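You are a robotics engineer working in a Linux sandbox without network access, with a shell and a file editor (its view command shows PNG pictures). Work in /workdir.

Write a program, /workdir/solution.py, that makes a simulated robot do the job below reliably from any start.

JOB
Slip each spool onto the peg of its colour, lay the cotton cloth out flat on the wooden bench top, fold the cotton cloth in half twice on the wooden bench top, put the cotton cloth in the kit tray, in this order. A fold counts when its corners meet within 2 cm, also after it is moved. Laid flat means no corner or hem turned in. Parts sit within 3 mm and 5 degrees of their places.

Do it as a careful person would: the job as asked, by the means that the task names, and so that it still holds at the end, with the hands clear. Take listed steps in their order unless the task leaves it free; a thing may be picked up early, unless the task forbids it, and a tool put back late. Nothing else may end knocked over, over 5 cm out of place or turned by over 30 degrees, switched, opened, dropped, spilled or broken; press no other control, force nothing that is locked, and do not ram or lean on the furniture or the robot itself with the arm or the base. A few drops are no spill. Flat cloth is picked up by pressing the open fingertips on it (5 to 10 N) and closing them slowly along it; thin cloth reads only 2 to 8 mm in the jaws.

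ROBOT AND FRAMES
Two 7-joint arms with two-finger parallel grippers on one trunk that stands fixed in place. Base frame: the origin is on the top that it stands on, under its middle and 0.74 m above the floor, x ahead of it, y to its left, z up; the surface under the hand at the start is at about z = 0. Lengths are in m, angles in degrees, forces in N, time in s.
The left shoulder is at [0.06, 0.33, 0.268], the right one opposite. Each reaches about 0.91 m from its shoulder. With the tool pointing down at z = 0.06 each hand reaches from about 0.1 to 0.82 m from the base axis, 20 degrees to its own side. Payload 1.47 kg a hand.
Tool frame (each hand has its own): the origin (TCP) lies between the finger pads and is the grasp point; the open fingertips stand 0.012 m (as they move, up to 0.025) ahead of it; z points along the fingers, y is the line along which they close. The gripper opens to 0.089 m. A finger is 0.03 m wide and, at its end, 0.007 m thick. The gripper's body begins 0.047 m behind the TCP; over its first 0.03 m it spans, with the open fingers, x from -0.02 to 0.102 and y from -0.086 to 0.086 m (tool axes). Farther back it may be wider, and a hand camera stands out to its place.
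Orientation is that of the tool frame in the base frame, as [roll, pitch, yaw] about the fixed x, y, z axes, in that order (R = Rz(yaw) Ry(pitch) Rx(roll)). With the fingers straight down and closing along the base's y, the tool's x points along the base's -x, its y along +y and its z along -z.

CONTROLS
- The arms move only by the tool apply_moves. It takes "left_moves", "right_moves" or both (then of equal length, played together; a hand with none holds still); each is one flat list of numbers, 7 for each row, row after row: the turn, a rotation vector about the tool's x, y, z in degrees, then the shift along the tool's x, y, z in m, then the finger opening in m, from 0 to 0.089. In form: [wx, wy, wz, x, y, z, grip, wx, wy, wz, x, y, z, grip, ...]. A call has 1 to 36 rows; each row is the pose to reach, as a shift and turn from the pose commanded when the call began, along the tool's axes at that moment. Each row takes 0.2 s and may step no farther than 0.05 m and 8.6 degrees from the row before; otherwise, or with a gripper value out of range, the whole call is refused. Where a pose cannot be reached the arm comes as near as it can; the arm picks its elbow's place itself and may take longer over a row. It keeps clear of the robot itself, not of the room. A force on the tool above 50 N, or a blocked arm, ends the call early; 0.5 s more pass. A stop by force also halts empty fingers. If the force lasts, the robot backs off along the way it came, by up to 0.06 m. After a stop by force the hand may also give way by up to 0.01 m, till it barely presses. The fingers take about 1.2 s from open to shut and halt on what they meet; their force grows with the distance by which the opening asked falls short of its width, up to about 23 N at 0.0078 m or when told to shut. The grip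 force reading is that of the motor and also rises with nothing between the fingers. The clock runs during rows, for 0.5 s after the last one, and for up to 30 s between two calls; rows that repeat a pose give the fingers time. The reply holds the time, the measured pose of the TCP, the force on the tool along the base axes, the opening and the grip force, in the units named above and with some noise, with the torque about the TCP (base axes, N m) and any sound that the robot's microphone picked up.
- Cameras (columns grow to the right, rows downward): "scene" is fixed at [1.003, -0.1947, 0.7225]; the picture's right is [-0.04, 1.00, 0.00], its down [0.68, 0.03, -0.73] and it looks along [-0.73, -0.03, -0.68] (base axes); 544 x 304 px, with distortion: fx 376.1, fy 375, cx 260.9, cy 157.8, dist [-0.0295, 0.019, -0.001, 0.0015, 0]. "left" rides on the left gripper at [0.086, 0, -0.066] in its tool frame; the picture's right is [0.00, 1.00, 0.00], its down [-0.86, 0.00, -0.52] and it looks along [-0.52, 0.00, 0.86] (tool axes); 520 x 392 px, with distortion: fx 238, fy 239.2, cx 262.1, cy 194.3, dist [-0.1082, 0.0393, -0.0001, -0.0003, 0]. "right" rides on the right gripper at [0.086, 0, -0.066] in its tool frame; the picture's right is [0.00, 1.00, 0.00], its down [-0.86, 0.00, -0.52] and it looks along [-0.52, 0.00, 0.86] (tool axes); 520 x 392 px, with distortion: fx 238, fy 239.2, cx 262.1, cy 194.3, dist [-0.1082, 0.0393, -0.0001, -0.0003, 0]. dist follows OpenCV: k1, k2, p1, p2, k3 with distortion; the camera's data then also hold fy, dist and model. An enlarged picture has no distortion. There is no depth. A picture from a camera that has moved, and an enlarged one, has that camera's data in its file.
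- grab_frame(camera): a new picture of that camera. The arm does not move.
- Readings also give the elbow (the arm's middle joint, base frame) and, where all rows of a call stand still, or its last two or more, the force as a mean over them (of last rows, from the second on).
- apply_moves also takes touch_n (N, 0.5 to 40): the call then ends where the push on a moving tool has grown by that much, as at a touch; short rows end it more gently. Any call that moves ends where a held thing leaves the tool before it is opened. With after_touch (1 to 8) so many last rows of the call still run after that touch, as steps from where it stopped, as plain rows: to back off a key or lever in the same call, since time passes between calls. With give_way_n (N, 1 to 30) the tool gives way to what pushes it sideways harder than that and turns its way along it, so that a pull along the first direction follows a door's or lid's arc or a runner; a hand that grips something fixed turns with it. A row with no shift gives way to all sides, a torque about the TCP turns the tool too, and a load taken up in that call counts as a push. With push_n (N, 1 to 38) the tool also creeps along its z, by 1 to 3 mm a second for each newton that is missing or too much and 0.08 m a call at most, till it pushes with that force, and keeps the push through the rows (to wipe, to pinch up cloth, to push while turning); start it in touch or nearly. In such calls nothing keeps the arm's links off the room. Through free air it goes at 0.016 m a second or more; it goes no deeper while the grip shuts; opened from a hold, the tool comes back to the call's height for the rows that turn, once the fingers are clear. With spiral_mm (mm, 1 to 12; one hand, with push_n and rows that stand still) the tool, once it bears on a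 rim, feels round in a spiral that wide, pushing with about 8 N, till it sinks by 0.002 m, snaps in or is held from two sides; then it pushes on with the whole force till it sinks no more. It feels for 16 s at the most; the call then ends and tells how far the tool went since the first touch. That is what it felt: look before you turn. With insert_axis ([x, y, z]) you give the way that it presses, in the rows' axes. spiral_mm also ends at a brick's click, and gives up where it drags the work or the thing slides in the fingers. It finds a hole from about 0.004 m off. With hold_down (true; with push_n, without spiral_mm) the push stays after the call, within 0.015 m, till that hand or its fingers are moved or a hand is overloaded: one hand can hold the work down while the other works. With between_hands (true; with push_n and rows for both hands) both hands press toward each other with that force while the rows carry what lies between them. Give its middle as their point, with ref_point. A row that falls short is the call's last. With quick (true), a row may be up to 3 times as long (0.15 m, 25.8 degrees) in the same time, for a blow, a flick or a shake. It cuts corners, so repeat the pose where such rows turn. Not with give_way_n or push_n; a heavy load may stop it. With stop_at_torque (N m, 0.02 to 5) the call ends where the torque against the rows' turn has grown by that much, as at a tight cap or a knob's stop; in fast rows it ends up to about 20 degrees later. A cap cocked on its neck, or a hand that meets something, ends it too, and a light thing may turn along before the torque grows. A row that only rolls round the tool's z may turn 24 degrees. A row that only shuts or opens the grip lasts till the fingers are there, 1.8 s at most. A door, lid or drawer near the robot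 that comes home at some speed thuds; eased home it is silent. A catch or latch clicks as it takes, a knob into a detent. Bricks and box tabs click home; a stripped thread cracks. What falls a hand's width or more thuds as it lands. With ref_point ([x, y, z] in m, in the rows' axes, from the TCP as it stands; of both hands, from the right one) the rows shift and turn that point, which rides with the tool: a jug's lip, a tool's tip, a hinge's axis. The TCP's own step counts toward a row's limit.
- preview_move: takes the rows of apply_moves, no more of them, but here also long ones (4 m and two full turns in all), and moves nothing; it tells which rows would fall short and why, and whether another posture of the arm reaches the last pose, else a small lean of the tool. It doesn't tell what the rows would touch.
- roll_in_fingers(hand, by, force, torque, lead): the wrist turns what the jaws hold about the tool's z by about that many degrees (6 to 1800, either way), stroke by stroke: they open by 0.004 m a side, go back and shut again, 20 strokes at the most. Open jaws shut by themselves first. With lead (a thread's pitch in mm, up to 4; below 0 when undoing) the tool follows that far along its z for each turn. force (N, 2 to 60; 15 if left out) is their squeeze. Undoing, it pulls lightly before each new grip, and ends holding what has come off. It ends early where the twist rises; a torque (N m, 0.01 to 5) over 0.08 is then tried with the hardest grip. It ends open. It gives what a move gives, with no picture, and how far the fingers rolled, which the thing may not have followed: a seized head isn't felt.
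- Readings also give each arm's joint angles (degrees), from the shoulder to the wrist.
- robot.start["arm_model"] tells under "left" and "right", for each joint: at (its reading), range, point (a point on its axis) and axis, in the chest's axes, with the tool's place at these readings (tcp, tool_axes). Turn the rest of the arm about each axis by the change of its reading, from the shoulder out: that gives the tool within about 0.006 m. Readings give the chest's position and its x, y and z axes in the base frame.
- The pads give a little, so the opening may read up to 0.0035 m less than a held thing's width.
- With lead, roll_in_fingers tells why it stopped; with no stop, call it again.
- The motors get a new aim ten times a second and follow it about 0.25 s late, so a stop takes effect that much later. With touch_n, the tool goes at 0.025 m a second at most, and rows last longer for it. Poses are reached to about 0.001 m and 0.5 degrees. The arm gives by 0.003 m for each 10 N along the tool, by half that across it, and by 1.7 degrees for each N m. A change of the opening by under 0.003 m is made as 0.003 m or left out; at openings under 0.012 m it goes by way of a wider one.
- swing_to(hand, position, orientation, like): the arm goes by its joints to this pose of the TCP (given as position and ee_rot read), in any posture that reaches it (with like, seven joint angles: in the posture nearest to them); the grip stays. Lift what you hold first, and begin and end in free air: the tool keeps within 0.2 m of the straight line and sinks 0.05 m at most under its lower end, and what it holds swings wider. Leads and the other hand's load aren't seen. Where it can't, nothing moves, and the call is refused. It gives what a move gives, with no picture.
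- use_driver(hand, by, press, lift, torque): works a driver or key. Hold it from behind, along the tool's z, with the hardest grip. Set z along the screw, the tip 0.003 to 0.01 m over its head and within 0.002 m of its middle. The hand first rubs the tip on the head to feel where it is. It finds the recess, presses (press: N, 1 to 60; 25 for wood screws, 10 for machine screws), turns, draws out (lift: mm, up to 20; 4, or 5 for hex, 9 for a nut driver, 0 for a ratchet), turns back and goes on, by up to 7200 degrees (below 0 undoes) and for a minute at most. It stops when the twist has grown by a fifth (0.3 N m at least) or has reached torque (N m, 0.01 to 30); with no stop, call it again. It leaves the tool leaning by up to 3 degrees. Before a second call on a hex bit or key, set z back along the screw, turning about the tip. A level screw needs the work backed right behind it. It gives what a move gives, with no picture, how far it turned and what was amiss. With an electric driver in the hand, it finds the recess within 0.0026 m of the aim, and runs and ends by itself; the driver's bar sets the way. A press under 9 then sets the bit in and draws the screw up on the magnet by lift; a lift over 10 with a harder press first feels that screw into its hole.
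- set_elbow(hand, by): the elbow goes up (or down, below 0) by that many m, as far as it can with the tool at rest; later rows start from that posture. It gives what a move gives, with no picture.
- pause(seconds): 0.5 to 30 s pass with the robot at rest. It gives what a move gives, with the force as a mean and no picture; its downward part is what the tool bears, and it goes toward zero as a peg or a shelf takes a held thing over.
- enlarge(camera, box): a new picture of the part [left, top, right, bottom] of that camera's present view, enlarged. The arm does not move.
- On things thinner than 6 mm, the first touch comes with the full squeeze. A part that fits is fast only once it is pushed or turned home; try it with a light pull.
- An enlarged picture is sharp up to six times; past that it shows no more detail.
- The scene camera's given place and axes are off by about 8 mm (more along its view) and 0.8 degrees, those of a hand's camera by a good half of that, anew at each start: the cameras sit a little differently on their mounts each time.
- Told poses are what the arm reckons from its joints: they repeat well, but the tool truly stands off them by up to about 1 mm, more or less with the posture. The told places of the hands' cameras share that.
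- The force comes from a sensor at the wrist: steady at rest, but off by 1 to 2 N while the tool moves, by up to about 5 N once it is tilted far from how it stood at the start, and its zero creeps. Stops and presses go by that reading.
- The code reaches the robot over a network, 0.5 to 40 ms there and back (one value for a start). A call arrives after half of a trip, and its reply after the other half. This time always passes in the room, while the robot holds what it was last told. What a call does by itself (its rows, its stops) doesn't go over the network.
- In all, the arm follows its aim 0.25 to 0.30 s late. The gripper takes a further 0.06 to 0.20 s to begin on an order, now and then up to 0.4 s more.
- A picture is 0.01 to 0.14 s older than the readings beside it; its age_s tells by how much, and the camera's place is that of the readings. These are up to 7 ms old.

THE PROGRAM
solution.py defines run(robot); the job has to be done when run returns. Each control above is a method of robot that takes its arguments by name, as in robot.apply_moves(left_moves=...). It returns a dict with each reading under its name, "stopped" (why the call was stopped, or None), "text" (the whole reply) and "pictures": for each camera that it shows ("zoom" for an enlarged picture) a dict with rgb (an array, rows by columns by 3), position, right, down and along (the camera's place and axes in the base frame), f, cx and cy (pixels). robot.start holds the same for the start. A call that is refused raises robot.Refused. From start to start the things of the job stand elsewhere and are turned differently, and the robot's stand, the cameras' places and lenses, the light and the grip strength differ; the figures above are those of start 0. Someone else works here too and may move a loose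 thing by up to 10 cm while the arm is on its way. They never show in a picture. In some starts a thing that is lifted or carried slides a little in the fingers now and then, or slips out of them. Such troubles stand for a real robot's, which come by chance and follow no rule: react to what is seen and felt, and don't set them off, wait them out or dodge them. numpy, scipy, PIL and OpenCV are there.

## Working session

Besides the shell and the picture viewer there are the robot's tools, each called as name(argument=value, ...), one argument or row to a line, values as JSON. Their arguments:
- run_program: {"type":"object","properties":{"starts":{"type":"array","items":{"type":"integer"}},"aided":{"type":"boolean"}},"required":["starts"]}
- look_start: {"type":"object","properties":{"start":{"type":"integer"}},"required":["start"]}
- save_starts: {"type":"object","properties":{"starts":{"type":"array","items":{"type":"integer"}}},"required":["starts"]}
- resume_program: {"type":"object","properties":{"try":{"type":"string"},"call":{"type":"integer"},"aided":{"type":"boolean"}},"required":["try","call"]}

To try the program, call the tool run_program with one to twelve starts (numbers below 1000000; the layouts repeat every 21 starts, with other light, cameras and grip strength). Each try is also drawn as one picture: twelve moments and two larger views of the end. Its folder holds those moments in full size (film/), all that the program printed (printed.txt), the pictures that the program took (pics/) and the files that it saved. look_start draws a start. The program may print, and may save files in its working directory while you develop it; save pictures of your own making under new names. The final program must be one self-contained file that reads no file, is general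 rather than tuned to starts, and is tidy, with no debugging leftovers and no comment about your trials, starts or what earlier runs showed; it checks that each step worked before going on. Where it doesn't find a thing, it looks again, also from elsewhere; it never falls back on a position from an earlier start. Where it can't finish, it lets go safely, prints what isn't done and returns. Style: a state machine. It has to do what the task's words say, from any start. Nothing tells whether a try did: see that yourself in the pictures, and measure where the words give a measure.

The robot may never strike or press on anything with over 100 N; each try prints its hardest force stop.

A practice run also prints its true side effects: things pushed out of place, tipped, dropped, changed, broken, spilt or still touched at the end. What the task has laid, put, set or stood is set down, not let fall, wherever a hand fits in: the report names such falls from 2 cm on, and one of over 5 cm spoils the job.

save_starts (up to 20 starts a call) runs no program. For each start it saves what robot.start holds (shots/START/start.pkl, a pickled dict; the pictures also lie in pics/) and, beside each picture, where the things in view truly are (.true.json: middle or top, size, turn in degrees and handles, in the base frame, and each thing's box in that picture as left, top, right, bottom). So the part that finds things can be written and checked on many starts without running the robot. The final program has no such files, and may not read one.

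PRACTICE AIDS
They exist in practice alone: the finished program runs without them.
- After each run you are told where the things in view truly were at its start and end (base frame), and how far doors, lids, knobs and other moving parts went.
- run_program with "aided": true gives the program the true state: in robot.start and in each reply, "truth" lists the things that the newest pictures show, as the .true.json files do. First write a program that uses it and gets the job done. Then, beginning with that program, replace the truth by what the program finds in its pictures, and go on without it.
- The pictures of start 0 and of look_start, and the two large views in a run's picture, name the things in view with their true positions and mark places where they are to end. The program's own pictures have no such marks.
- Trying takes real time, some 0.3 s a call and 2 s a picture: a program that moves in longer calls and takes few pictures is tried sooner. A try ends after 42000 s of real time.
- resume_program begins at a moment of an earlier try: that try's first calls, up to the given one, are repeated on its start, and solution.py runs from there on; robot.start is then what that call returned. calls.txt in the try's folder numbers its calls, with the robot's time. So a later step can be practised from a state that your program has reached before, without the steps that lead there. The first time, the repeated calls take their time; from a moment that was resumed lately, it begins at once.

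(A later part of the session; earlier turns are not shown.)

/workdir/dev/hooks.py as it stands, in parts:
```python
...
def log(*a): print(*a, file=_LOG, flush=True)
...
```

```bash
cd /workdir; cat dev/hooks.py dev/lib12.py dev/e19.py
```

```text
# ---- development hooks (not part of the final program)
import os, pickle, time
START = int(os.getcwd().split('start')[-1].split('_')[0])
_LOG = open('log.txt', 'w')
def log(*a): print(*a, file=_LOG, flush=True)
print_ = print
class Dev: t = 0; texts = 0; n = 0; truth = None; t0 = time.time(); tag = ''
def tcloth():
    for t in Dev.truth or []:
        if 'cloth' in t['name']: return t
def tcorners(): return np.array(tcloth()['own_corners'])
def show(tag=''):
    c = tcloth()
    log('TRUE', tag, 'call', Dev.n, c and ' '.join(','.join(str(int(round(x*1000))) for x in p) for p in c['own_corners']), c and c['lies_open'], c and c['top_z'])
_call = Rig.call
def _logged(self, control, **kw):
    if Dev.n == 0: Dev.truth = self.robot.start.get('truth')
    r = _call(self, control, **kw)
    Dev.n += 1
    if r.get('truth'): Dev.truth = r['truth']
    if r.get('pictures'):
        for name, pic in r['pictures'].items():
            pickle.dump(dict(pic=pic, cam=kw.get('camera'), truth=Dev.truth, r={k: v for k, v in self.now.items() if k not in ('pictures', 'truth', 'text', 'arm_model')}), open(f"k{Dev.n:03d}_{Dev.tag}_{name[0]}{kw.get('camera')}.pkl", 'wb'))
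    elif 'left_position' in r:
        opt = ' '.join(f'{k}={v}' for k, v in kw.items() if k not in ('left_moves', 'right_moves', 'like', 'position', 'orientation', 'hand'))
        if control=='apply_moves' and r['time_s']-Dev.t>3+0.2*len(kw.get('left_moves') or kw.get('right_moves'))/7 and Dev.texts<0 and 'touch_n' not in kw: Dev.texts+=1; log('TEXT',r.get('text','')[:1500])
        Dev.t=r['time_s']
        for h in HANDS:
            if h + '_moves' in kw or kw.get('hand') == h:
                log(f"  [{Dev.n}] t={r['time_s']} {h[0]} p={self.position(h).round(4).tolist()} o={[round(x) for x in self.pose(h)[3:6]]} F={r[h+'_force']} w={self.width(h)} gf={self.squeeze(h)} j={[round(x) for x in self.joints(h)]} {opt} {'STOP '+r['stopped'][11:90] if r['stopped'] else ''}")
    return r
Rig.call = _logged
def expect(g, corners):
    if type(g.robot).__name__ == 'Fake':
        tcloth()['own_corners'] = tcloth()['corners'] = corners; tcloth()['lies_open'] = 0.9
def frame(g,cam,tag): Dev.tag=tag; return g.call('grab_frame',camera=cam)['pictures'][cam]
def zoom(g,cam,box,tag): Dev.tag=tag; return g.call('enlarge',camera=cam,box=box)['pictures']['zoom']
_inv, _gap, _move = Arm.inverse, Rig.gap, Rig.move
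def _inv2(self, q, position, rot, steps=12):
    r = _inv(self, q, position, rot, steps)
    if r is None: Dev.why = ('IK', self.hand, np.round(position, 3).tolist(), np.round(rot[:, 2], 2).tolist(), np.round(q).tolist())
    return r
def _gap2(self, balls):
    v = _gap(self, balls)
    if v < 0:
        R = Arm.RADII; D = np.linalg.norm(balls['left'][:, None] - balls['right'], axis=2) - R[:, None] - R
        Dev.why = ('gap', round(v, 3), 'arms', round(D.min(), 3), [int(i) for i in np.unravel_index(D.argmin(), D.shape)], 'wall', [round((b[:, 0] - R).min() - Rig.REAR_LIMIT, 3) for b in balls.values()], [b[-1].round(2).tolist() for b in balls.values()])
    return v
def _move2(self, ways, **o):
    try: return _move(self, ways, **o)
    except Trouble as e:
        if 'safe' in str(e): log('WHY', Dev.why)
        raise
Arm.inverse, Rig.gap, Rig.move = _inv2, _gap2, _move2
def pick_yaw(g,h,q,closing,q2=None,turn=0):
    def cost(y):
        a=wrap(y-g.arm[h].azimuth(q)-180)
        return abs(a) if q2 is None else max(abs(a),abs(a+turn-wrap(g.arm[h].azimuth(q2)-g.arm[h].azimuth(q))))
    return min((closing+90,closing-90),key=cost)
def pinch(g, spots, op, force=7, least=0.0014, lean=(0,0), z=0.031, lift=True):
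    g.go({h:[dict(p=[*q,0.10],yaw=y,grip=op,lean=(0,0),ease=True),dict(z=z+0.014,lean=lean),dict(z=z)] for h,(q,y) in spots.items()})
    g.move({h:[dict(rows=4+int(force/6)),dict(grip=0.0)] for h in spots},push_n=force)
    if max(g.width(h) for h in spots)>0.02: log('RECLOSE'); g.move({h:[dict(rows=2,grip=g.width(h)),dict(grip=0.0)] for h in spots},push_n=force)
    w0=[g.width(h) for h in spots]; f0=[g.squeeze(h) for h in spots]
    g.move({h:dict(by=[0,0,0.012+force*0.0003],grip=0.0,rows=2) for h in spots})
    log('PINCH',''.join(h[0] for h in spots),round(op,3),force,'w0',w0,f0,'w',[g.width(h) for h in spots],[g.squeeze(h) for h in spots])
    return [h for h in spots if g.width(h)<least]
def unpinch(g,hs,op):
    g.move({h:[dict(z=0.029)] for h in hs})
    g.move({h:[dict(rows=3),dict(grip=op+0.004,rows=3)] for h in hs},push_n=3)
    g.move({h:[dict(z=0.08,ease=True)] for h in hs})
def stretch(g):
    g.move({'left':dict(by=[0,0.09,0],ease=True)},touch_n=1.2)
    w=g.position('left')[1]-g.position('right')[1]; log('span',w); show('taut')
    return w-0.003
def lay(g, yc, x0, x1, yaws, span, mode, top=0.355):
    s=np.sign(x1-x0); xm=0.40+0.12*(s<0)
    g.go({h:[dict(z=0.10,ease=True),dict(p=[xm,yc+SIDE[h]*span/2,top+0.02],yaw=yaws[h],lean=(0,0),ease=True)] for h in HANDS})
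    w=stretch(g)
    P=lambda h,x,z:[x,yc+SIDE[h]*w/2,z]
    ln=(22*s,0) if mode in (2,3) else (0,0); zf=0.028 if mode in (2,3) else 0.029; dx=-s*0.009*(mode in (2,3))
    end=lambda h:([dict(p=P(h,x1+dx+s*0.012,0.085),lean=ln,step=0.035,ease=True),dict(p=P(h,x1+dx+s*0.012,0.065),lean=ln,step=0.02,ease=True),dict(p=P(h,x1+dx-s*0.022,zf),lean=ln,step=0.016,ease=True)] if mode in (1,3) else
                  [dict(p=P(h,x1+dx-s*0.005,0.075),lean=ln,step=0.035,ease=True),dict(p=P(h,x1+dx-s*0.005,zf),lean=ln,step=0.02,ease=True)])
    g.go({h:[dict(p=P(h,x0,top+0.01),lean=(0,0),step=0.025,ease=True),dict(rows=6),dict(p=P(h,x0+s*0.02,top-0.02),lean=(0,0),step=0.02,ease=True),dict(p=P(h,x0+s*0.07,top-0.05),lean=(0,0),step=0.025,ease=True)]+end(h) for h in HANDS})
    show('down')
    g.move({h:[dict(grip=0.02 if mode in (2,3) else 0.04,by=[s*0.008,0,0.002],rows=2),dict(by=[0,0,0.04]),dict(z=0.10,lean=(0,0),ease=True),dict(p=P(h,0.42,0.2),lean=(0,0),ease=True)] for h in HANDS})
def view(g,tag,yc):
    g.go({'left':dict(p=[0.40,yc+0.36,0.28],lean=(0,0),yaw=180,ease=True),'right':dict(p=[0.385,yc,0.40],yaw=180,lean=(16,0),ease=True,grip=0.06)})
    zoom(g,'right',[110,10,410,236],tag); show(tag)
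    g.go({'right':dict(p=[0.43,yc-0.17,0.25],lean=(0,0),ease=True),'left':dict(p=[0.43,yc+0.2,0.25],ease=True)})
    for h in HANDS: g.level(h)
def ends(s):
    c=tcorners(); order=np.argsort(-s*c[:,0]); lead=order[:2][np.argsort(-c[order[:2],1])]; rest=order[2:][np.argsort(-c[order[2:],1])]
    return c[lead][:,:2],c[rest][:,:2]
def smooth(g,s,force):
    lead,rest=ends(s); e=unit(rest[0]-rest[1]); n=perp(e); n*=s*np.sign(n[0])
    start={h:lead[i]-n*0.013-e*SIDE[h]*0.016 for i,h in enumerate(HANDS)}
    goal={h:rest[i]+n*(0.35-0.013+0.012)-e*SIDE[h]*(0.016-0.008) for i,h in enumerate(HANDS)}
    log('smooth',{h:(goal[h]-start[h]).round(3).tolist() for h in HANDS})
    lean={h:g.arm[h].ease(np.array([*goal[h],0.03,180,0,0,0]),21)[4:6] for h in HANDS}
    g.go({h:[dict(tip=[*start[h],0.05],yaw=180,grip=0.006,lean=lean[h],ease=True),dict(tip=[*start[h],0.007],lean=lean[h],step=0.03)] for h in HANDS})
    g.move({h:[dict(rows=4),dict(by=[*(goal[h]-start[h]),0],step=0.008,rows=3)] for h in HANDS},push_n=force)
    g.move({h:[dict(by=[0,0,0.02]),dict(z=0.10,ease=True),dict(p=[0.42,g.position(h)[1],0.2],lean=(0,0),ease=True)] for h in HANDS})
def spot(op,c,hem,side,extra=0):
    return c[:2]+hem*(0.014+extra)+side*(op/2+0.005+extra),bearing(side)

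def spread(tag):
    c=tcorners(); d=max(dist(a,b) for a in c for b in c); log('SPREAD',tag,round(d*1000)); show(tag); return d
def pinch1(g,h,q,closing,op,force,tilt=(0,0),shift=None,ztip=0.014):
    y=pick_yaw(g,h,q,closing)
    g.go({h:[dict(p=[*q,0.10],yaw=y,grip=op,lean=(0,0),ease=True),dict(tip=[*q,ztip+0.015],lean=tilt),dict(tip=[*q,ztip],lean=tilt)]})
    if shift is None: g.move({h:[dict(rows=5+int(force/6)),dict(grip=0.0)]},push_n=force)
    else:
        n=int(op/0.012)
        g.move({h:[dict(rows=5+int(force/6)),dict(grip=0.0,by=[*shift,0],rows=n),dict(rows=2)]},push_n=force)
    for _ in range(2):
        if g.width(h)>0.018: log('RECLOSE',g.width(h)); g.move({h:[dict(rows=2,grip=g.width(h)),dict(grip=0.0)]},push_n=force)
    w0,f0=g.width(h),g.squeeze(h)
    g.move({h:dict(by=[0,0,0.012+force*0.0003],grip=0.0,rows=2)})
    log('PINCH1',op,force,'w0',w0,f0,'w',g.width(h),g.squeeze(h))
    return y
def draglay(g,h,end,t,L,long,lean,zf=0.031):
    P=lambda s,hh:[*(end-t*s),zf+hh]
    if long: path=[(L+0.17,L+0.025),(L-0.03,L-0.035),(L*0.45,L*0.55),(0.025,0.03),(0,0)]
    else: path=[(L+0.045,L+0.025),(L-0.03,L-0.01),(L*0.5,L*0.72),(0.03,L*0.3),(0,0)]
    lns=[0,0,0.4*lean,lean,lean]
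    g.go({h:[dict(z=zf+L+0.03,step=0.03,lean=(0,0),ease=True),dict(p=P(*path[0]),step=0.03,lean=(0,0),ease=True),dict(rows=4)]}); show('hanging')
    g.go({h:[dict(p=P(*p),lean=t*l,step=0.022,ease=True) for p,l in list(zip(path,lns))[1:]]})
def duo(mid,phi,span,z,lean=(0,0),splay=4,flip={'left':0,'right':0},key='p',**kw):
    d=towards(phi)
    return {h:dict({key:[*(mid+SIDE[h]*d*span/2),z]},yaw=phi+180*(h=='left')+flip[h],lean=np.array(lean)-SIDE[h]*splay*d,**kw) for h in HANDS}
def chain(*steps): return {h:[s[h] for s in steps] for h in HANDS}
def pinch2(g,mid,phi,span,op,force,tilt=(0,0),shift=None,ztip=0.014,splay=4,**k):
    g.go({h:dict(w,p=[mid[0],mid[1]+SIDE[h]*0.17,0.2]) for h,w in duo(mid,phi,span,0.2,grip=op,ease=True,**k).items()})
    for h in HANDS: g.level(h)
    g.go(chain(duo(mid,phi,span+0.03,0.12,grip=op,splay=splay+3,**k),duo(mid,phi,span,ztip+0.015,tilt,key='tip',splay=splay,**k),duo(mid,phi,span,ztip,tilt,key='tip',splay=splay,**k)))
    if shift is None: g.move({h:[dict(rows=5+int(force/6)),dict(grip=0.0)] for h in HANDS},push_n=force)
    else: g.move({h:[dict(rows=5+int(force/6)),dict(grip=0.0,by=[*shift,0],rows=int(op/0.012)),dict(rows=2)] for h in HANDS},push_n=force)
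    for _ in range(2):
        if max(g.width(h) for h in HANDS)>0.018: log('RECLOSE'); g.move({h:[dict(rows=2,grip=g.width(h)*(g.width(h)>0.018)),dict(grip=0.0)] for h in HANDS},push_n=force)
    g.move({h:dict(by=[0,0,0.012+force*0.0003],grip=0.0,rows=2) for h in HANDS})
    for h in HANDS: log('PINCH1',op,force,'w',g.width(h),g.squeeze(h))
def lay2(g,m0,ph0,end,ph,t,span,hang,lean,zf=0.028,slope=0.26,**kw):
    z0=hang+0.0245; run_in=hang-0.01+0.027/slope; start=end-t*run_in; top=z0+0.015; n=1+int(abs(ph-ph0)/15)
    g.go(chain(duo(m0,ph0,span,top+0.015,step=0.025,ease=True,**kw),*[duo(m0+(start-m0)*(k/n)**2,ph0+(ph-ph0)*k/n,span,top+0.015,step=0.025,ease=True,**kw) for k in range(1,n+1)],duo(start,ph,span,top,ease=True,rows=5,**kw))); show('hanging')
    path=[(hang-0.01,z0-0.012,0),(0.55*hang,0.0245+0.65*hang,0.3),(0.015,zf+0.02,1),(0,zf,1)]
    g.go(chain(*[duo(end-t*s,ph,span,hh,t*lean*k,step=0.022,ease=k<0.3,**kw) for s,hh,k in path]))
def view2(g,tag,c):
    for h in ('left','right'):
        away=dict(by=[0,SIDE[h]*0.10,0.06],lean=(0,0),ease=True)
        if g.can({h:away}): g.go({h:away})
    for h in HANDS: g.level(h)
    g.go({'left':dict(p=[0.40,c[1]+0.40,0.28],lean=(0,0),yaw=180,ease=True),'right':dict(p=[0.385,c[1],0.36],yaw=180,lean=(16,0),ease=True,grip=0.06)})
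    zoom(g,'right',[110,10,410,236],tag); show(tag)
    g.go({'right':dict(p=[0.43,c[1]-0.17,0.25],lean=(0,0),ease=True)})
    for h in HANDS: g.level(h)

_g3=Rig.gap
Rig.gap=lambda s,b:_g3(s,b)+0.005
def spools(g,V):
    h='left'; u=towards(-10); v=perp(u); c=np.array([0.463,0.331])
    for k,(q,a) in enumerate(zip(([0.507,0.232],[0.514,0.332],[0.38,0.264],[0.422,0.358]),(.09,.03,-.03,-.09))):
        err=np.array([0,-0.0005]); peg=c+0.1275*v+a*u+err
        g.go({h:[dict(p=[*q,0.11],yaw=180,grip=0.056,lean=(0,0)),dict(z=0.052,step=0.03),dict(grip=0.0)]})
        w=g.width(h)
        g.go({h:[dict(z=0.115),dict(p=[*peg,0.115]),dict(z=0.101),dict(rows=2)]})
        st=g.move({h:dict(z=0.05,step=0.004)},touch_n=3); z1=g.position(h)[2]; txt=''
        if z1>0.07:
            g.move({h:dict(z=0.051,step=0.004)},touch_n=9); txt='z2 %s'%g.position(h)[2]
        if g.position(h)[2]>0.07:
            g.move({h:dict(rows=4)},push_n=8,spiral_mm=5); txt+=' '+g.now['text'][-330:].replace('\n',' ')
            if 0.058<g.position(h)[2]<0.092: g.move({h:dict(z=0.05,step=0.004)},touch_n=4)
        log('SPOOL',k,'err',round(np.linalg.norm(err)*1000,1),'w',w,'z1',z1,'end',(g.position(h)-[*(peg-err),0]).round(4).tolist(),g.force(h).tolist(),txt)
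        g.move({h:[dict(grip=0.045),dict(z=0.11)]})
        if k==2 and 0: return
    log('SPOOLS',[(t['centre'],t['tilt']) for t in Dev.truth or [] if 'spool' in t['name']])
def shut(g,h,force=None,shift=None,op=0.05):
    o=dict(push_n=force) if force else {}
    if shift is None: g.move({h:[dict(rows=6 if force else 1),dict(grip=0.0)]},**o)
    else: g.move({h:[dict(rows=6),dict(grip=0.0,by=[*shift,0],rows=int(op/0.012)),dict(rows=2)]},**o)
    for _ in range(2):
        if g.width(h)>0.018: log('RECLOSE',g.width(h)); g.move({h:[dict(rows=2,grip=g.width(h)),dict(grip=0.0)]},**o)
def run(robot):
    g = Rig(robot); g.right_edge=-0.52
    for h in HANDS:
        P=np.array([0.40,0.3*SIDE[h],0.30,180,0,0,OPEN]); g.swing(h,P,g.posture(h,P))
    V=(START//21)%12; mode=2; sf=4; op=0.05; f2=10; ins=0.014; slope=0.26; f2=9; rel=0; yc=-0.07
    try:
        g.go({'left':dict(z=0.2)}); g.go({'left':dict(p=[0.40,0.3,0.3],yaw=180,lean=(0,0),grip=0.06)})
        yaws={}
        for h,k,hem,side in (('right',2,62,148),('left',3,12,-78)):
            if h=='left': g.go({h:dict(p=[0.35,0.0,0.22],lean=(0,0),yaw=120)})
            turn=wrap(180-side)
            for att in range(3):
                q,cl=spot(op+0.005*att,tcorners()[k],towards(hem),towards(side),0.004*att)
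                y=pick_yaw(g,h,q,cl,np.array([0.4,yc+SIDE[h]*0.15]),turn)+180*(h=='right'); yaws[h]=y+turn
                if not pinch(g,{h:(q,y)},op+0.005*att): break
                unpinch(g,[h],op)
            else: raise Trouble('no grip')
            if h=='right': g.go({h:dict(by=[0.01,-0.005,0.01])})
        lay(g,yc,0.225,0.555,yaws,0.27,mode); s=1
        expect(g,[[0.25,0.1,0],[0.25,-0.245,0],[0.58,-0.245,0],[0.58,0.1,0]])
        for h in HANDS: g.level(h)
        smooth(g,1,sf); show('laid1s')
        for s2 in (-1,1):
            if tcloth()['lies_open']>0.94: break
            s=s2
            for att in range(2):
                lead,rest=ends(s); e=unit(lead[0]-lead[1]); n=perp(e); n*=-s*np.sign(n[0]); spots={}; yaws={}
                for i,h in enumerate(HANDS):
                    q,cl=spot(op+0.005*att,lead[i],-e*SIDE[h],n,0.004*att); y=bearing(e); spots[h]=(q,y); yaws[h]=90
                if not pinch(g,spots,op+0.005*att): break
                unpinch(g,HANDS,op)
            else: raise Trouble('no grip')
            if s<0: lay(g,yc,0.615,0.28,yaws,0.29,mode)
            else: lay(g,yc,0.225,0.555,yaws,0.29,mode)
            for h in HANDS: g.level(h)
            smooth(g,s,sf); show('laid2s')
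        show('flat'); op=0.045
        for h in HANDS: g.level(h)
        for att in range(2):
            c=tcorners()[:,:2].copy()
            if type(robot).__name__!='Fake': c[1]=c[0]+c[2]-c[3]
            o=np.argsort(-c[:,1]); mids=[c[o[:2]].mean(0),c[o[2:]].mean(0)]; e=unit(mids[0]-mids[1]); spots={}; yaws={}
            for i,h in enumerate(HANDS):
                q=mids[i]-e*SIDE[h]*0.016; spots[h]=(q,bearing(e)+180); yaws[h]=90
            if not pinch(g,spots,op+0.005*att): break
            unpinch(g,HANDS,op)
        else: raise Trouble('no grip')
        w=dist(spots['left'][0],spots['right'][0])-0.003; m0=(spots['left'][0]+spots['right'][0])/2; ph0=bearing(spots['left'][0]-spots['right'][0])
        t=towards(0); centre=np.array([0.45,-0.07])
        lay2(g,m0,ph0,centre+t*0.0875,90,t,w,0.155,-20,flip={'left':0,'right':180},splay=0,slope=0.3)
        g.move({h:[dict(grip=0.02),dict(by=[*(t*0.035),0.008],rows=3),dict(z=0.12,lean=(0,0),ease=True)] for h in HANDS})
        d=towards(90); expect(g,[[*(centre-t*0.0875+d*0.175*k),0] for k in (1,-1,-1,1)])
        show('fold1'); c=tcorners(); log('SPREAD fold1',round(1000*max(sorted(dist(a,b) for i,a in enumerate(c) for b in c[:i])[:2])))
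        sp=9; op2=(0.046,0.052,0.058)[V%3]; two=V//3%2; sh=(0,-0.003)[V//6]; ln=-20; ins=0.020; F=7; log('VAR',op2,('full','two')[two],sh)
        c=tcorners()[:,:2]; qh=np.array([c[:,0].mean()+ins,(c[:,1].min()+c[:,1].max())/2+sh]); qc=np.array([c[:,0].mean()+0.178-ins,-0.07+sh]); e=d; n=towards(0); fl={'left':0,'right':0}; ph=0
        g.go({h:dict(p=[0.46,-0.08+SIDE[h]*0.17,0.2],lean=(0,0),grip=op2,ease=True) for h in HANDS})
        for h in HANDS: g.level(h)
        P=np.array([0.42,-0.20,0.22,ph-8,0,0,op2]); g.swing('right',P,g.posture('right',P))
        m0=(qc+qh)/2; w=dist(qc,qh); c0=tcorners(); ph=bearing(qc-qh); log('PH',ph,qc,qh)
        def peek(tag,hs=HANDS):
            for h in hs: zoom(g,h,[172,160,352,300],tag+h[0])
            dd=(tcorners()-c0)[:,:2]; log('SKIM',tag,(dd@e*1000).round().tolist(),(dd@n*1000).round().tolist(),[(g.width(h),g.squeeze(h)) for h in HANDS])
        g.go(chain(duo(m0,ph,w+0.03,0.10,splay=sp+3,flip=fl),duo(m0,ph,w,0.024,key='tip',splay=sp,flip=fl),duo(m0,ph,w,0.007,key='tip',splay=sp,flip=fl))); peek('p')
        g.move({h:[dict(rows=6),dict(grip=(op2-0.028)*two)] for h in HANDS},push_n=F); peek('a')
        if two:
            g.move({h:[dict(z=0.0045-fingertips(np.r_[g.pose(h)[:6],0.0])[2],rows=2),dict(grip=0.0)] for h in HANDS}); peek('b')
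        g.move({h:dict(by=[0,0,0.004],grip=0.0,rows=2) for h in HANDS})
        for h in HANDS: log('PINCH1',0,0,'w',g.width(h),g.squeeze(h))
        t=towards(90); centre=np.array([0.42,-0.06]); hang=0.158
        lay2(g,m0,ph,centre+t*(0.0875-0.01),0,t,w-0.001,hang,ln,zf=0.031,splay=sp,slope=slope,flip=fl); spread('down2')
        expect(g,[[*(centre-towards(0)*0.0875-t*0.0875),0]]*4); h='left'
        g.move({h:[dict(grip=0.028),dict(by=-tool_axes(*g.pose(h)[3:6])[:,2]*0.04,rows=3),dict(z=0.12,lean=-SIDE[h]*towards(0)*12)] for h in HANDS})
        g.go({'left':dict(by=[0,0.1,0.08],lean=(0,0),ease=True)}); g.go({'right':dict(p=[0.40,-0.24,0.2],lean=(0,0))})
        g.go({h:dict(p=[0.42,centre[1]+0.05,0.30],yaw=180,lean=(12,0),ease=True,grip=0.06)}); zoom(g,h,[150,80,410,276],'fold2'); spread('fold2')
    except Trouble as e:
        import traceback; log('TROUBLE',e,traceback.format_exc().split('\n')[1])
    log('real',time.time()-Dev.t0)
```

```bash
cd /workdir; python3 dev/offs.py 025 down2,fold2 2>&1 | head -60; cat dev/offs.py; cat dev/tags.py; for d in runs/025_*; do echo $d; grep -E "VAR|PINCH1|SPREAD" $d/log.txt | tr '\n' ';'; echo; done
```

```text
20 down2 y-148,-210,-132,-144 x341,441,459,325 | fold2 y-148,-210,-132,-144 x341,441,459,325
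41 down2 y-140,-143,-143,-116 x325,320,323,311 | fold2 y-134,-137,-138,-109 x322,317,320,308
62 down2 y-138,-204,-143,-137 x321,440,417,350 | fold2 y-139,-205,-143,-137 x321,440,417,350
83 down2 y-138,-200,-180,-140 x315,444,416,336 | fold2 y-139,-200,-180,-141 x315,444,416,336
104 down2 y-148,-202,-138,-142 x345,431,459,325 | fold2 y-148,-202,-138,-142 x345,429,459,325
125 down2 y-146,-217,-135,-123 x327,474,455,324 | fold2 y-146,-218,-135,-123 x327,474,455,324
146 down2 y-146,-189,-152,-137 x337,437,419,315 | fold2 y-147,-189,-152,-137 x337,436,419,315
167 down2 y-127,-151,-148,-140 x318,322,330,321 | fold2 y-129,-151,-148,-140 x318,322,331,321
188 
209 down2 y-122,-241,46,-127 x346,346,355,302 | fold2 y-118,-241,45,-126 x343,347,357,300
230 down2 y-147,-156,-155,-111 x341,341,342,327 | fold2 y-149,-158,-157,-112 x339,339,339,326
251 down2 y-122,-129,-132,-129 x284,284,297,295 | fold2 y-121,-127,-130,-128 x282,282,296,294
import sys,glob,numpy as np
run=sys.argv[1]; tags=sys.argv[2].split(',')
for d in sorted(glob.glob(f'runs/{run}_start*'),key=lambda d:int(d.split('start')[-1])):
    out=[]
    for l in open(d+'/log.txt'):
        w=l.split()
        if l.startswith('TRUE ') and w[1] in tags:
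            c=np.array([[float(x) for x in p.split(',')] for p in w[4:8]]).astype(int)[[1,2,3,0]]
            out.append('%s y%s x%s'%(w[1],','.join(map(str,c[:,1])),','.join(map(str,c[:,0]))))
    print(d.split('start')[-1],' | '.join(out))
import sys,glob,cv2,numpy as np,pickle,os
# tags.py RUN starts(comma|all) tag[,tag] cols scale
run,starts,tags,cols,sc=sys.argv[1],sys.argv[2],sys.argv[3].split(','),int(sys.argv[4]),float(sys.argv[5])
ds=sorted(glob.glob(f'runs/{run}_start*'),key=lambda d:int(d.split('start')[-1])) if starts=='all' else [f'runs/{run}_start{s}' for s in starts.split(',')]
ims=[]
for d in ds:
    fs=sorted(f for t in tags for f in glob.glob(f'{d}/k*_{t}*.pkl'))
    row=[]
    for f in fs:
        x=pickle.load(open(f,'rb'))['pic']['rgb'][...,::-1]; x=cv2.copyMakeBorder(x[:392,:520],0,392-min(392,x.shape[0]),0,0,0)
        x=cv2.resize(x,None,fx=sc,fy=sc,interpolation=cv2.INTER_AREA)
        cv2.putText(x,d.split('start')[-1]+' '+os.path.basename(f)[1:-4],(3,13),0,0.42,(0,0,255),1); row.append(x)
    if cols<0:
        row=row[:-cols]
        while row and len(row)<-cols: row.append(row[0]*0)
    ims+=row
cols=abs(cols)
while len(ims)%cols: ims.append(ims[0]*0)
cv2.imwrite('dev/v.png',np.vstack([np.hstack(ims[i:i+cols]) for i in range(0,len(ims),cols)])); print(len(ims))
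runs/025_start104
SPREAD fold1 10;VAR 0.052 two 0;PINCH1 0 0 w 0.0038 5.8;PINCH1 0 0 w 0.0024 6.7;SPREAD down2 134;SPREAD fold2 134;
runs/025_start125
SPREAD fold1 6;VAR 0.058 two 0;PINCH1 0 0 w 0.0051 4.3;PINCH1 0 0 w 0.0019 28.1;SPREAD down2 177;SPREAD fold2 178;
runs/025_start146
SPREAD fold1 7;VAR 0.046 full -0.003;PINCH1 0 0 w 0.004 3.6;PINCH1 0 0 w 0.002 27.8;SPREAD down2 133;SPREAD fold2 132;
runs/025_start167
SPREAD fold1 16;VAR 0.052 full -0.003;PINCH1 0 0 w 0.0053 3.4;PINCH1 0 0 w 0.0041 8.0;SPREAD down2 27;SPREAD fold2 26;
runs/025_start188
SPREAD fold1 14;VAR 0.058 full -0.003;PINCH1 0 0 w 0.0 17.8;PINCH1 0 0 w 0.0136 21.8;
runs/025_start20
SPREAD fold1 14;VAR 0.046 full 0;PINCH1 0 0 w 0.0041 6.8;PINCH1 0 0 w 0.0024 5.6;SPREAD down2 135;SPREAD fold2 135;
runs/025_start209
SPREAD fold1 18;VAR 0.046 two -0.003;PINCH1 0 0 w 0.0 22.8;PINCH1 0 0 w 0.002 28.1;SPREAD down2 287;SPREAD fold2 286;
runs/025_start230
SPREAD fold1 15;VAR 0.052 two -0.003;PINCH1 0 0 w 0.0019 6.0;PINCH1 0 0 w 0.0048 5.8;SPREAD down2 47;SPREAD fold2 48;
runs/025_start251
SPREAD fold1 11;VAR 0.058 two -0.003;PINCH1 0 0 w 0.0 20.2;PINCH1 0 0 w 0.0033 26.8;SPREAD down2 18;SPREAD fold2 19;
runs/025_start41
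SPREAD fold1 9;VAR 0.052 full 0;PINCH1 0 0 w 0.0027 28.4;PINCH1 0 0 w 0.0024 28.0;SPREAD down2 31;SPREAD fold2 32;
runs/025_start62
SPREAD fold1 11;VAR 0.058 full 0;PINCH1 0 0 w 0.0027 27.9;PINCH1 0 0 w 0.0024 7.4;SPREAD down2 136;SPREAD fold2 136;
runs/025_start83
SPREAD fold1 13;VAR 0.046 two 0;PINCH1 0 0 w 0.0028 27.2;PINCH1 0 0 w 0.0021 26.6;SPREAD down2 143;SPREAD fold2 143;
```

```bash
cd /workdir; python3 dev/tags.py 025 all fold2 4 0.6; ls runs/025_start20
```

```text
12
calls.txt
film
film.png
k031_pl_zleft.pkl
k032_pr_zright.pkl
k034_al_zleft.pkl
k035_ar_zright.pkl
k043_fold2_zleft.pkl
log.txt
pics
printed.txt
solution.py
```

View /workdir/dev/v.png

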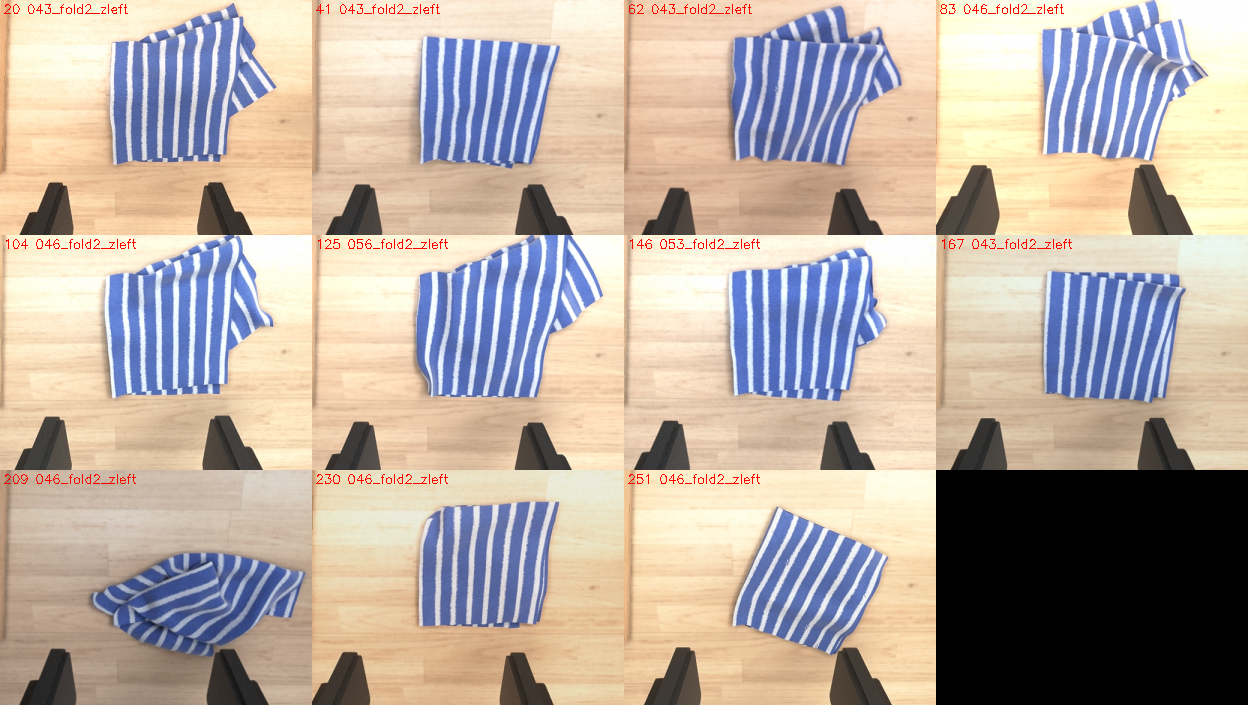

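```bash
cd /workdir; cat > dev/hang.py <<'EOF'
import sys,glob,numpy as np
for run in sys.argv[1:]:
  for d in sorted(glob.glob(f'runs/{run}_start*'),key=lambda d:int(d.split('start')[-1])):
    L=open(d+'/log.txt').read().split('\n'); var=[l for l in L if l.startswith('VAR')]
    T=[(l.split()[1],np.array([[float(x) for x in p.split(',')] for p in l.split()[4:8]]).astype(int)[[1,2,3,0]]) for l in L if l.startswith('TRUE ') and len(l.split())>8]
    hs=[c for t,c in T if t=='hanging']; dn=[c for t,c in T if t in('down2',)]; f1=[c for t,c in T if t=='fold1']
    P=[l.split()[-2:] for l in L if l.startswith('PINCH1')][:2]
    if len(hs)<2 or not dn: continue
    j=lambda v:','.join('%4d'%x for x in v)
    print(run,'%3s'%d.split('start')[-1],var[0][4:22].ljust(18) if var else '','f1y',j(f1[0][:,1]),'| hang z',j(hs[1][:,2]),'y',j(hs[1][:,1]-hs[1][:,1].mean()),'x',j(hs[1][:,0]-hs[1][:,0].mean()),'| dn y',j(dn[0][:,1]-dn[0][1,1]),'x',j(dn[0][:,0]-dn[0][1,0]),'z',j(dn[0][:,2]),P[-1])
EOF
python3 dev/hang.py 025 023 022 021 2>&1 | cut -c1-230
```

```text
025  20 0.046 full 0       f1y -237,-249, 105, 113 | hang z   23,   2,   1,  17 y  -34, -39,  63,  11 x  -59,  77,  49, -67 | dn y   62,   0,  78,  66 x -100,   0,  18,-116 z   11,   4,   1,   1 ['0.0024', '5.6']
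025  41 0.052 full 0       f1y -245,-250,  99, 104 | hang z   25,  19,  16,  30 y  -31,  -6,   6,  30 x    8,   3,  -2,  -9 | dn y    3,   0,   0,  27 x    5,   0,   3,  -9 z   14,   4,   1,   1 ['0.0024', '28.0']
025  62 0.058 full 0       f1y -245,-253, 100, 104 | hang z   22,   4,   1,  22 y  -39,  -5,  34,  11 x  -51,  45,  40, -35 | dn y   66,   0,  61,  67 x -119,   0, -23, -90 z    9,   8,   1,   1 ['0.0024', '7.4']
025  83 0.046 two 0        f1y -246,-256,  98, 104 | hang z   24,   1,   2,  29 y  -39,   7,   9,  23 x  -45,  37,  37, -30 | dn y   62,   0,  20,  60 x -129,   0, -28,-108 z    8,  16,   1,   1 ['0.0021', '26.6']
025 104 0.052 two 0        f1y -244,-250,  99, 106 | hang z   21,   4,   1,  17 y  -46,  -2,  44,   5 x  -43,  24,  74, -56 | dn y   54,   0,  64,  60 x  -86,   0,  28,-106 z   11,  12,   1,   1 ['0.0024', '6.7']
025 125 0.058 two 0        f1y -247,-249, 101, 107 | hang z   18,   2,   1,  36 y  -29,  -6,  45,  -9 x  -55,  52,  58, -55 | dn y   71,   0,  82,  94 x -147,   0, -19,-150 z    6,   4,   1,   1 ['0.0019', '28.1']
025 146 0.046 full -0.003  f1y -247,-250, 100, 107 | hang z   17,   1,   1,  17 y  -48,  24,  38, -15 x  -40,  41,  50, -50 | dn y   43,   0,  37,  52 x -100,   0, -18,-122 z    9,   4,   1,   1 ['0.002', '27.8']
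025 167 0.052 full -0.003  f1y -236,-250, 105, 114 | hang z   37,  12,  14,  18 y  -23,  -6,   9,  19 x   -2,  -1,   5,  -2 | dn y   24,   0,   3,  11 x   -4,   0,   8,  -1 z   14,   4,   1,   1 ['0.0041', '8.0']
025 209 0.046 two -0.003   f1y -252,-253,  98,  98 | hang z   27,   1,   2,  29 y  -39, -84, 220, -96 x    3,  18,  24, -45 | dn y  119,   0, 287, 114 x    0,   0,   9, -44 z    7,   5,   1,   1 ['0.002', '28.1']
025 230 0.052 two -0.003   f1y -241,-252, 106, 110 | hang z   21,   7,   8,  20 y  -23,  -6,   9,  20 x    6,   5,   0, -11 | dn y    9,   0,   1,  45 x    0,   0,   1, -14 z   16,   5,   1,   1 ['0.0048', '5.8']
025 251 0.058 two -0.003   f1y -243,-250,  96, 107 | hang z   31,  24,  20,  23 y  -13,  -6,   3,  15 x    2,  -4,   6,  -3 | dn y    7,   0,  -3,   0 x    0,   0,  13,  11 z    9,   7,   1,   1 ['0.0033', '26.8']
023  20 0.066 0 0.003 -20  f1y -247,-255,  95, 102 | hang z   33,  10,   5,  27 y  -24, -17,  13,  28 x    1, -13,  17,  -4 | dn y   25,   0,   3,  21 x    9,   0,  32,  16 z   12,   3,   1,   1 ['0.0032', '28.7']
023  41 0.066 0 0.003 -38  f1y -246,-253,  97, 104 | hang z   26,   1,   9,  22 y  -27,  15,   2,  10 x   -9,   5,   7,  -4 | dn y   48,   0,  30,  44 x  -17,   0,   4,  -5 z   14,   1,   1,   1 ['0.0024', '27.8']
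023  62 0.066 0 0 -20      f1y -245,-260,  96, 104 | hang z   34,   5,  20,  23 y  -29,  -4,  12,  21 x   -4,  -6,   8,   3 | dn y   24,   0,  15,  23 x    3,   0,  22,  15 z   14,   4,   1,   1 ['0.0032', '12.0']
023  83 0.066 0 0 -38      f1y -247,-258, 100, 102 | hang z   19,   1,  10,  20 y  -44,  15,  12,  16 x   -1,  -3,   6,  -2 | dn y   35,   0,  34,  45 x   -2,   0,  12,   5 z   15,   1,   1,   1 ['0.0037', '3.6']
023 104 0.058 0 0 -20      f1y -246,-252,  98, 103 | hang z   13,   1,   1,  22 y  -53,  -9,  62,   0 x  -56,  31, 100, -76 | dn y   68,   0, 107,  84 x -140,   0,  19,-161 z    8,   4,   1,   1 ['0.0021', '27.8']
023 125 0.058 0 0 -38      f1y -247,-253,  93, 103 | hang z   10,   2,   1,  16 y  -36,  -3,  42,  -2 x  -42,  38,  38, -35 | dn y   53,   0,  37,  60 x -101,   0,  -5, -93 z   11,   1,   5,   1 ['0.0024', '4.8']
023 146 0.075 0.035 0 -20  f1y -247,-258,  99, 103 | hang z   29,   1,  18,  23 y  -25,   8,   2,  13 x   -6,  11,   0,  -4 | dn y   42,   0,  36,  46 x  -17,   0,  -6, -11 z   13,   1,   1,   1 ['0.0032', '4.8']
023 167 0.075 0.035 0 -38  f1y -248,-262,  94, 102 | hang z   29,   1,  19,  24 y  -18, -15,  10,  23 x    0,  17,  -7, -10 | dn y   33,   0,  30,  42 x  -24,   0, -21, -17 z    9,   3,   1,   1 ['0.0031', '6.0']
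023 188 0.066 0.026 0 -20  f1y -247,-261,  93, 103 | hang z   29,  23,  19,  23 y  -30,   9,   6,  15 x   -1, -14,  10,   6 | dn y    9,   0,  -4,   3 x   10,   0,  29,  22 z   13,   1,   1,   1 ['0.0037', '21.3']
023 209 0.066 0.026 0 -38  f1y -248,-256,  92, 102 | hang z   19,   1,  19,  22 y  -35,   4,  12,  19 x    4,  -4,   0,  -1 | dn y   27,   0,  26,  33 x    0,   0,   2,  -3 z   22,   6,   1,   1 ['0.0032', '4.4']
023 230 0.085 0.045 0 -20  f1y -247,-261,  96, 102 | hang z   28,   1,   3,  26 y  -27, -11,  11,  27 x    9,  14,  -4, -20 | dn y   24,   0,   7,  37 x   -4,   0, -26, -48 z   14,   4,   1,   1 ['0.0032', '7.8']
023 251 0.085 0.045 0 -38  f1y -241,-246, 105, 113 | hang z   21,   1,  19,  27 y  -15, -18,  15,  18 x   -2,  21,  -5, -13 | dn y   34,   0,  35,  62 x  -24,   0, -25, -37 z    9,   2,   1,   1 ['0.0033', '4.6']
022  20 7 sim 6            f1y -247,-260,  93, 103 | hang z   23,   1,   2,   1 y  -44,  17,  18,   9 x  -22,  26,  20, -24 | dn y   39,   0,   2,  30 x  -70,   0, -14, -77 z    9,   1,   1,   1 ['0.0136', '24.9']
022  41 16 sim 6           f1y -246,-260,  95, 104 | hang z   23,   4,   1,   1 y  -45, -31,  57,  20 x  -51,  31,  60, -40 | dn y   25,   0,  59,  26 x  -73,   0,  30, -83 z    8,  34,   1,   1 ['0.014', '24.6']
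022  62 7 seq 6            f1y -237,-250, 107, 113 | hang z   44,  14,   1,   2 y  -30,   2,   6,  22 x   -8, -14,   5,  17 | dn y   26,   0, -14,  -5 x    3,   0,  22,  29 z   14,   4,   2,   1 ['0.0032', '28.3']
022  83 16 seq 6           f1y -248,-261,  98, 102 | hang z   26,   1,   9,  17 y  -39,   0,   9,  29 x    2,   2,   1,  -6 | dn y   26,   0,  17,  29 x    1,   0,   0,  -8 z   14,   1,   1,   1 ['0.0044', '17.4']
022 104 7 sim 12           f1y -246,-259,  98, 104 | hang z   21,   1,   1,   1 y  -56,  14,  44,  -2 x  -72,   0, 115, -43 | dn y   19,   0,  40,   9 x  -74,   0, 112, -48 z    8,   1,   1,   1 ['0.0136', '25.2']
022 125 16 sim 12          f1y -245,-257, 101, 105 | hang z   20,   1,   1,   1 y  -49, -11,  48,  13 x  -36,  27,  34, -24 | dn y   33,   0,   8,  48 x  -89,   0, -39, -98 z    8,   5,   1,   1 ['0.0136', '24.3']
022 146 7 seq 12           f1y -248,-261,  94, 102 | hang z   22,   1,   1,   3 y  -51, -29,  73,   7 x  -53,  42,  45, -34 | dn y   93,   0, 126,  88 x -128,   0, -21,-105 z   20,   1,   1,   1 ['0.0115', '25.8']
022 167 16 seq 12          f1y -248,-258,  98, 102 | hang z    5,   1,  13,  18 y  -36,  13,  12,  11 x    3,  -4,  -4,   5 | dn y   -9,   0,   5,  59 x   -2,   0,   0,  19 z   11,   1,   1,   3 ['0.0029', '8.2']
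022 230 7 seq 22           f1y -247,-259,  98, 103 | hang z   36,   9,   1,   1 y  -34,  -8,  18,  23 x  -10,  -9,   7,  12 | dn y   21,   0, -19,  -7 x    2,   0,  15,  15 z   16,   2,   1,   1 ['0.0035', '28.0']
```

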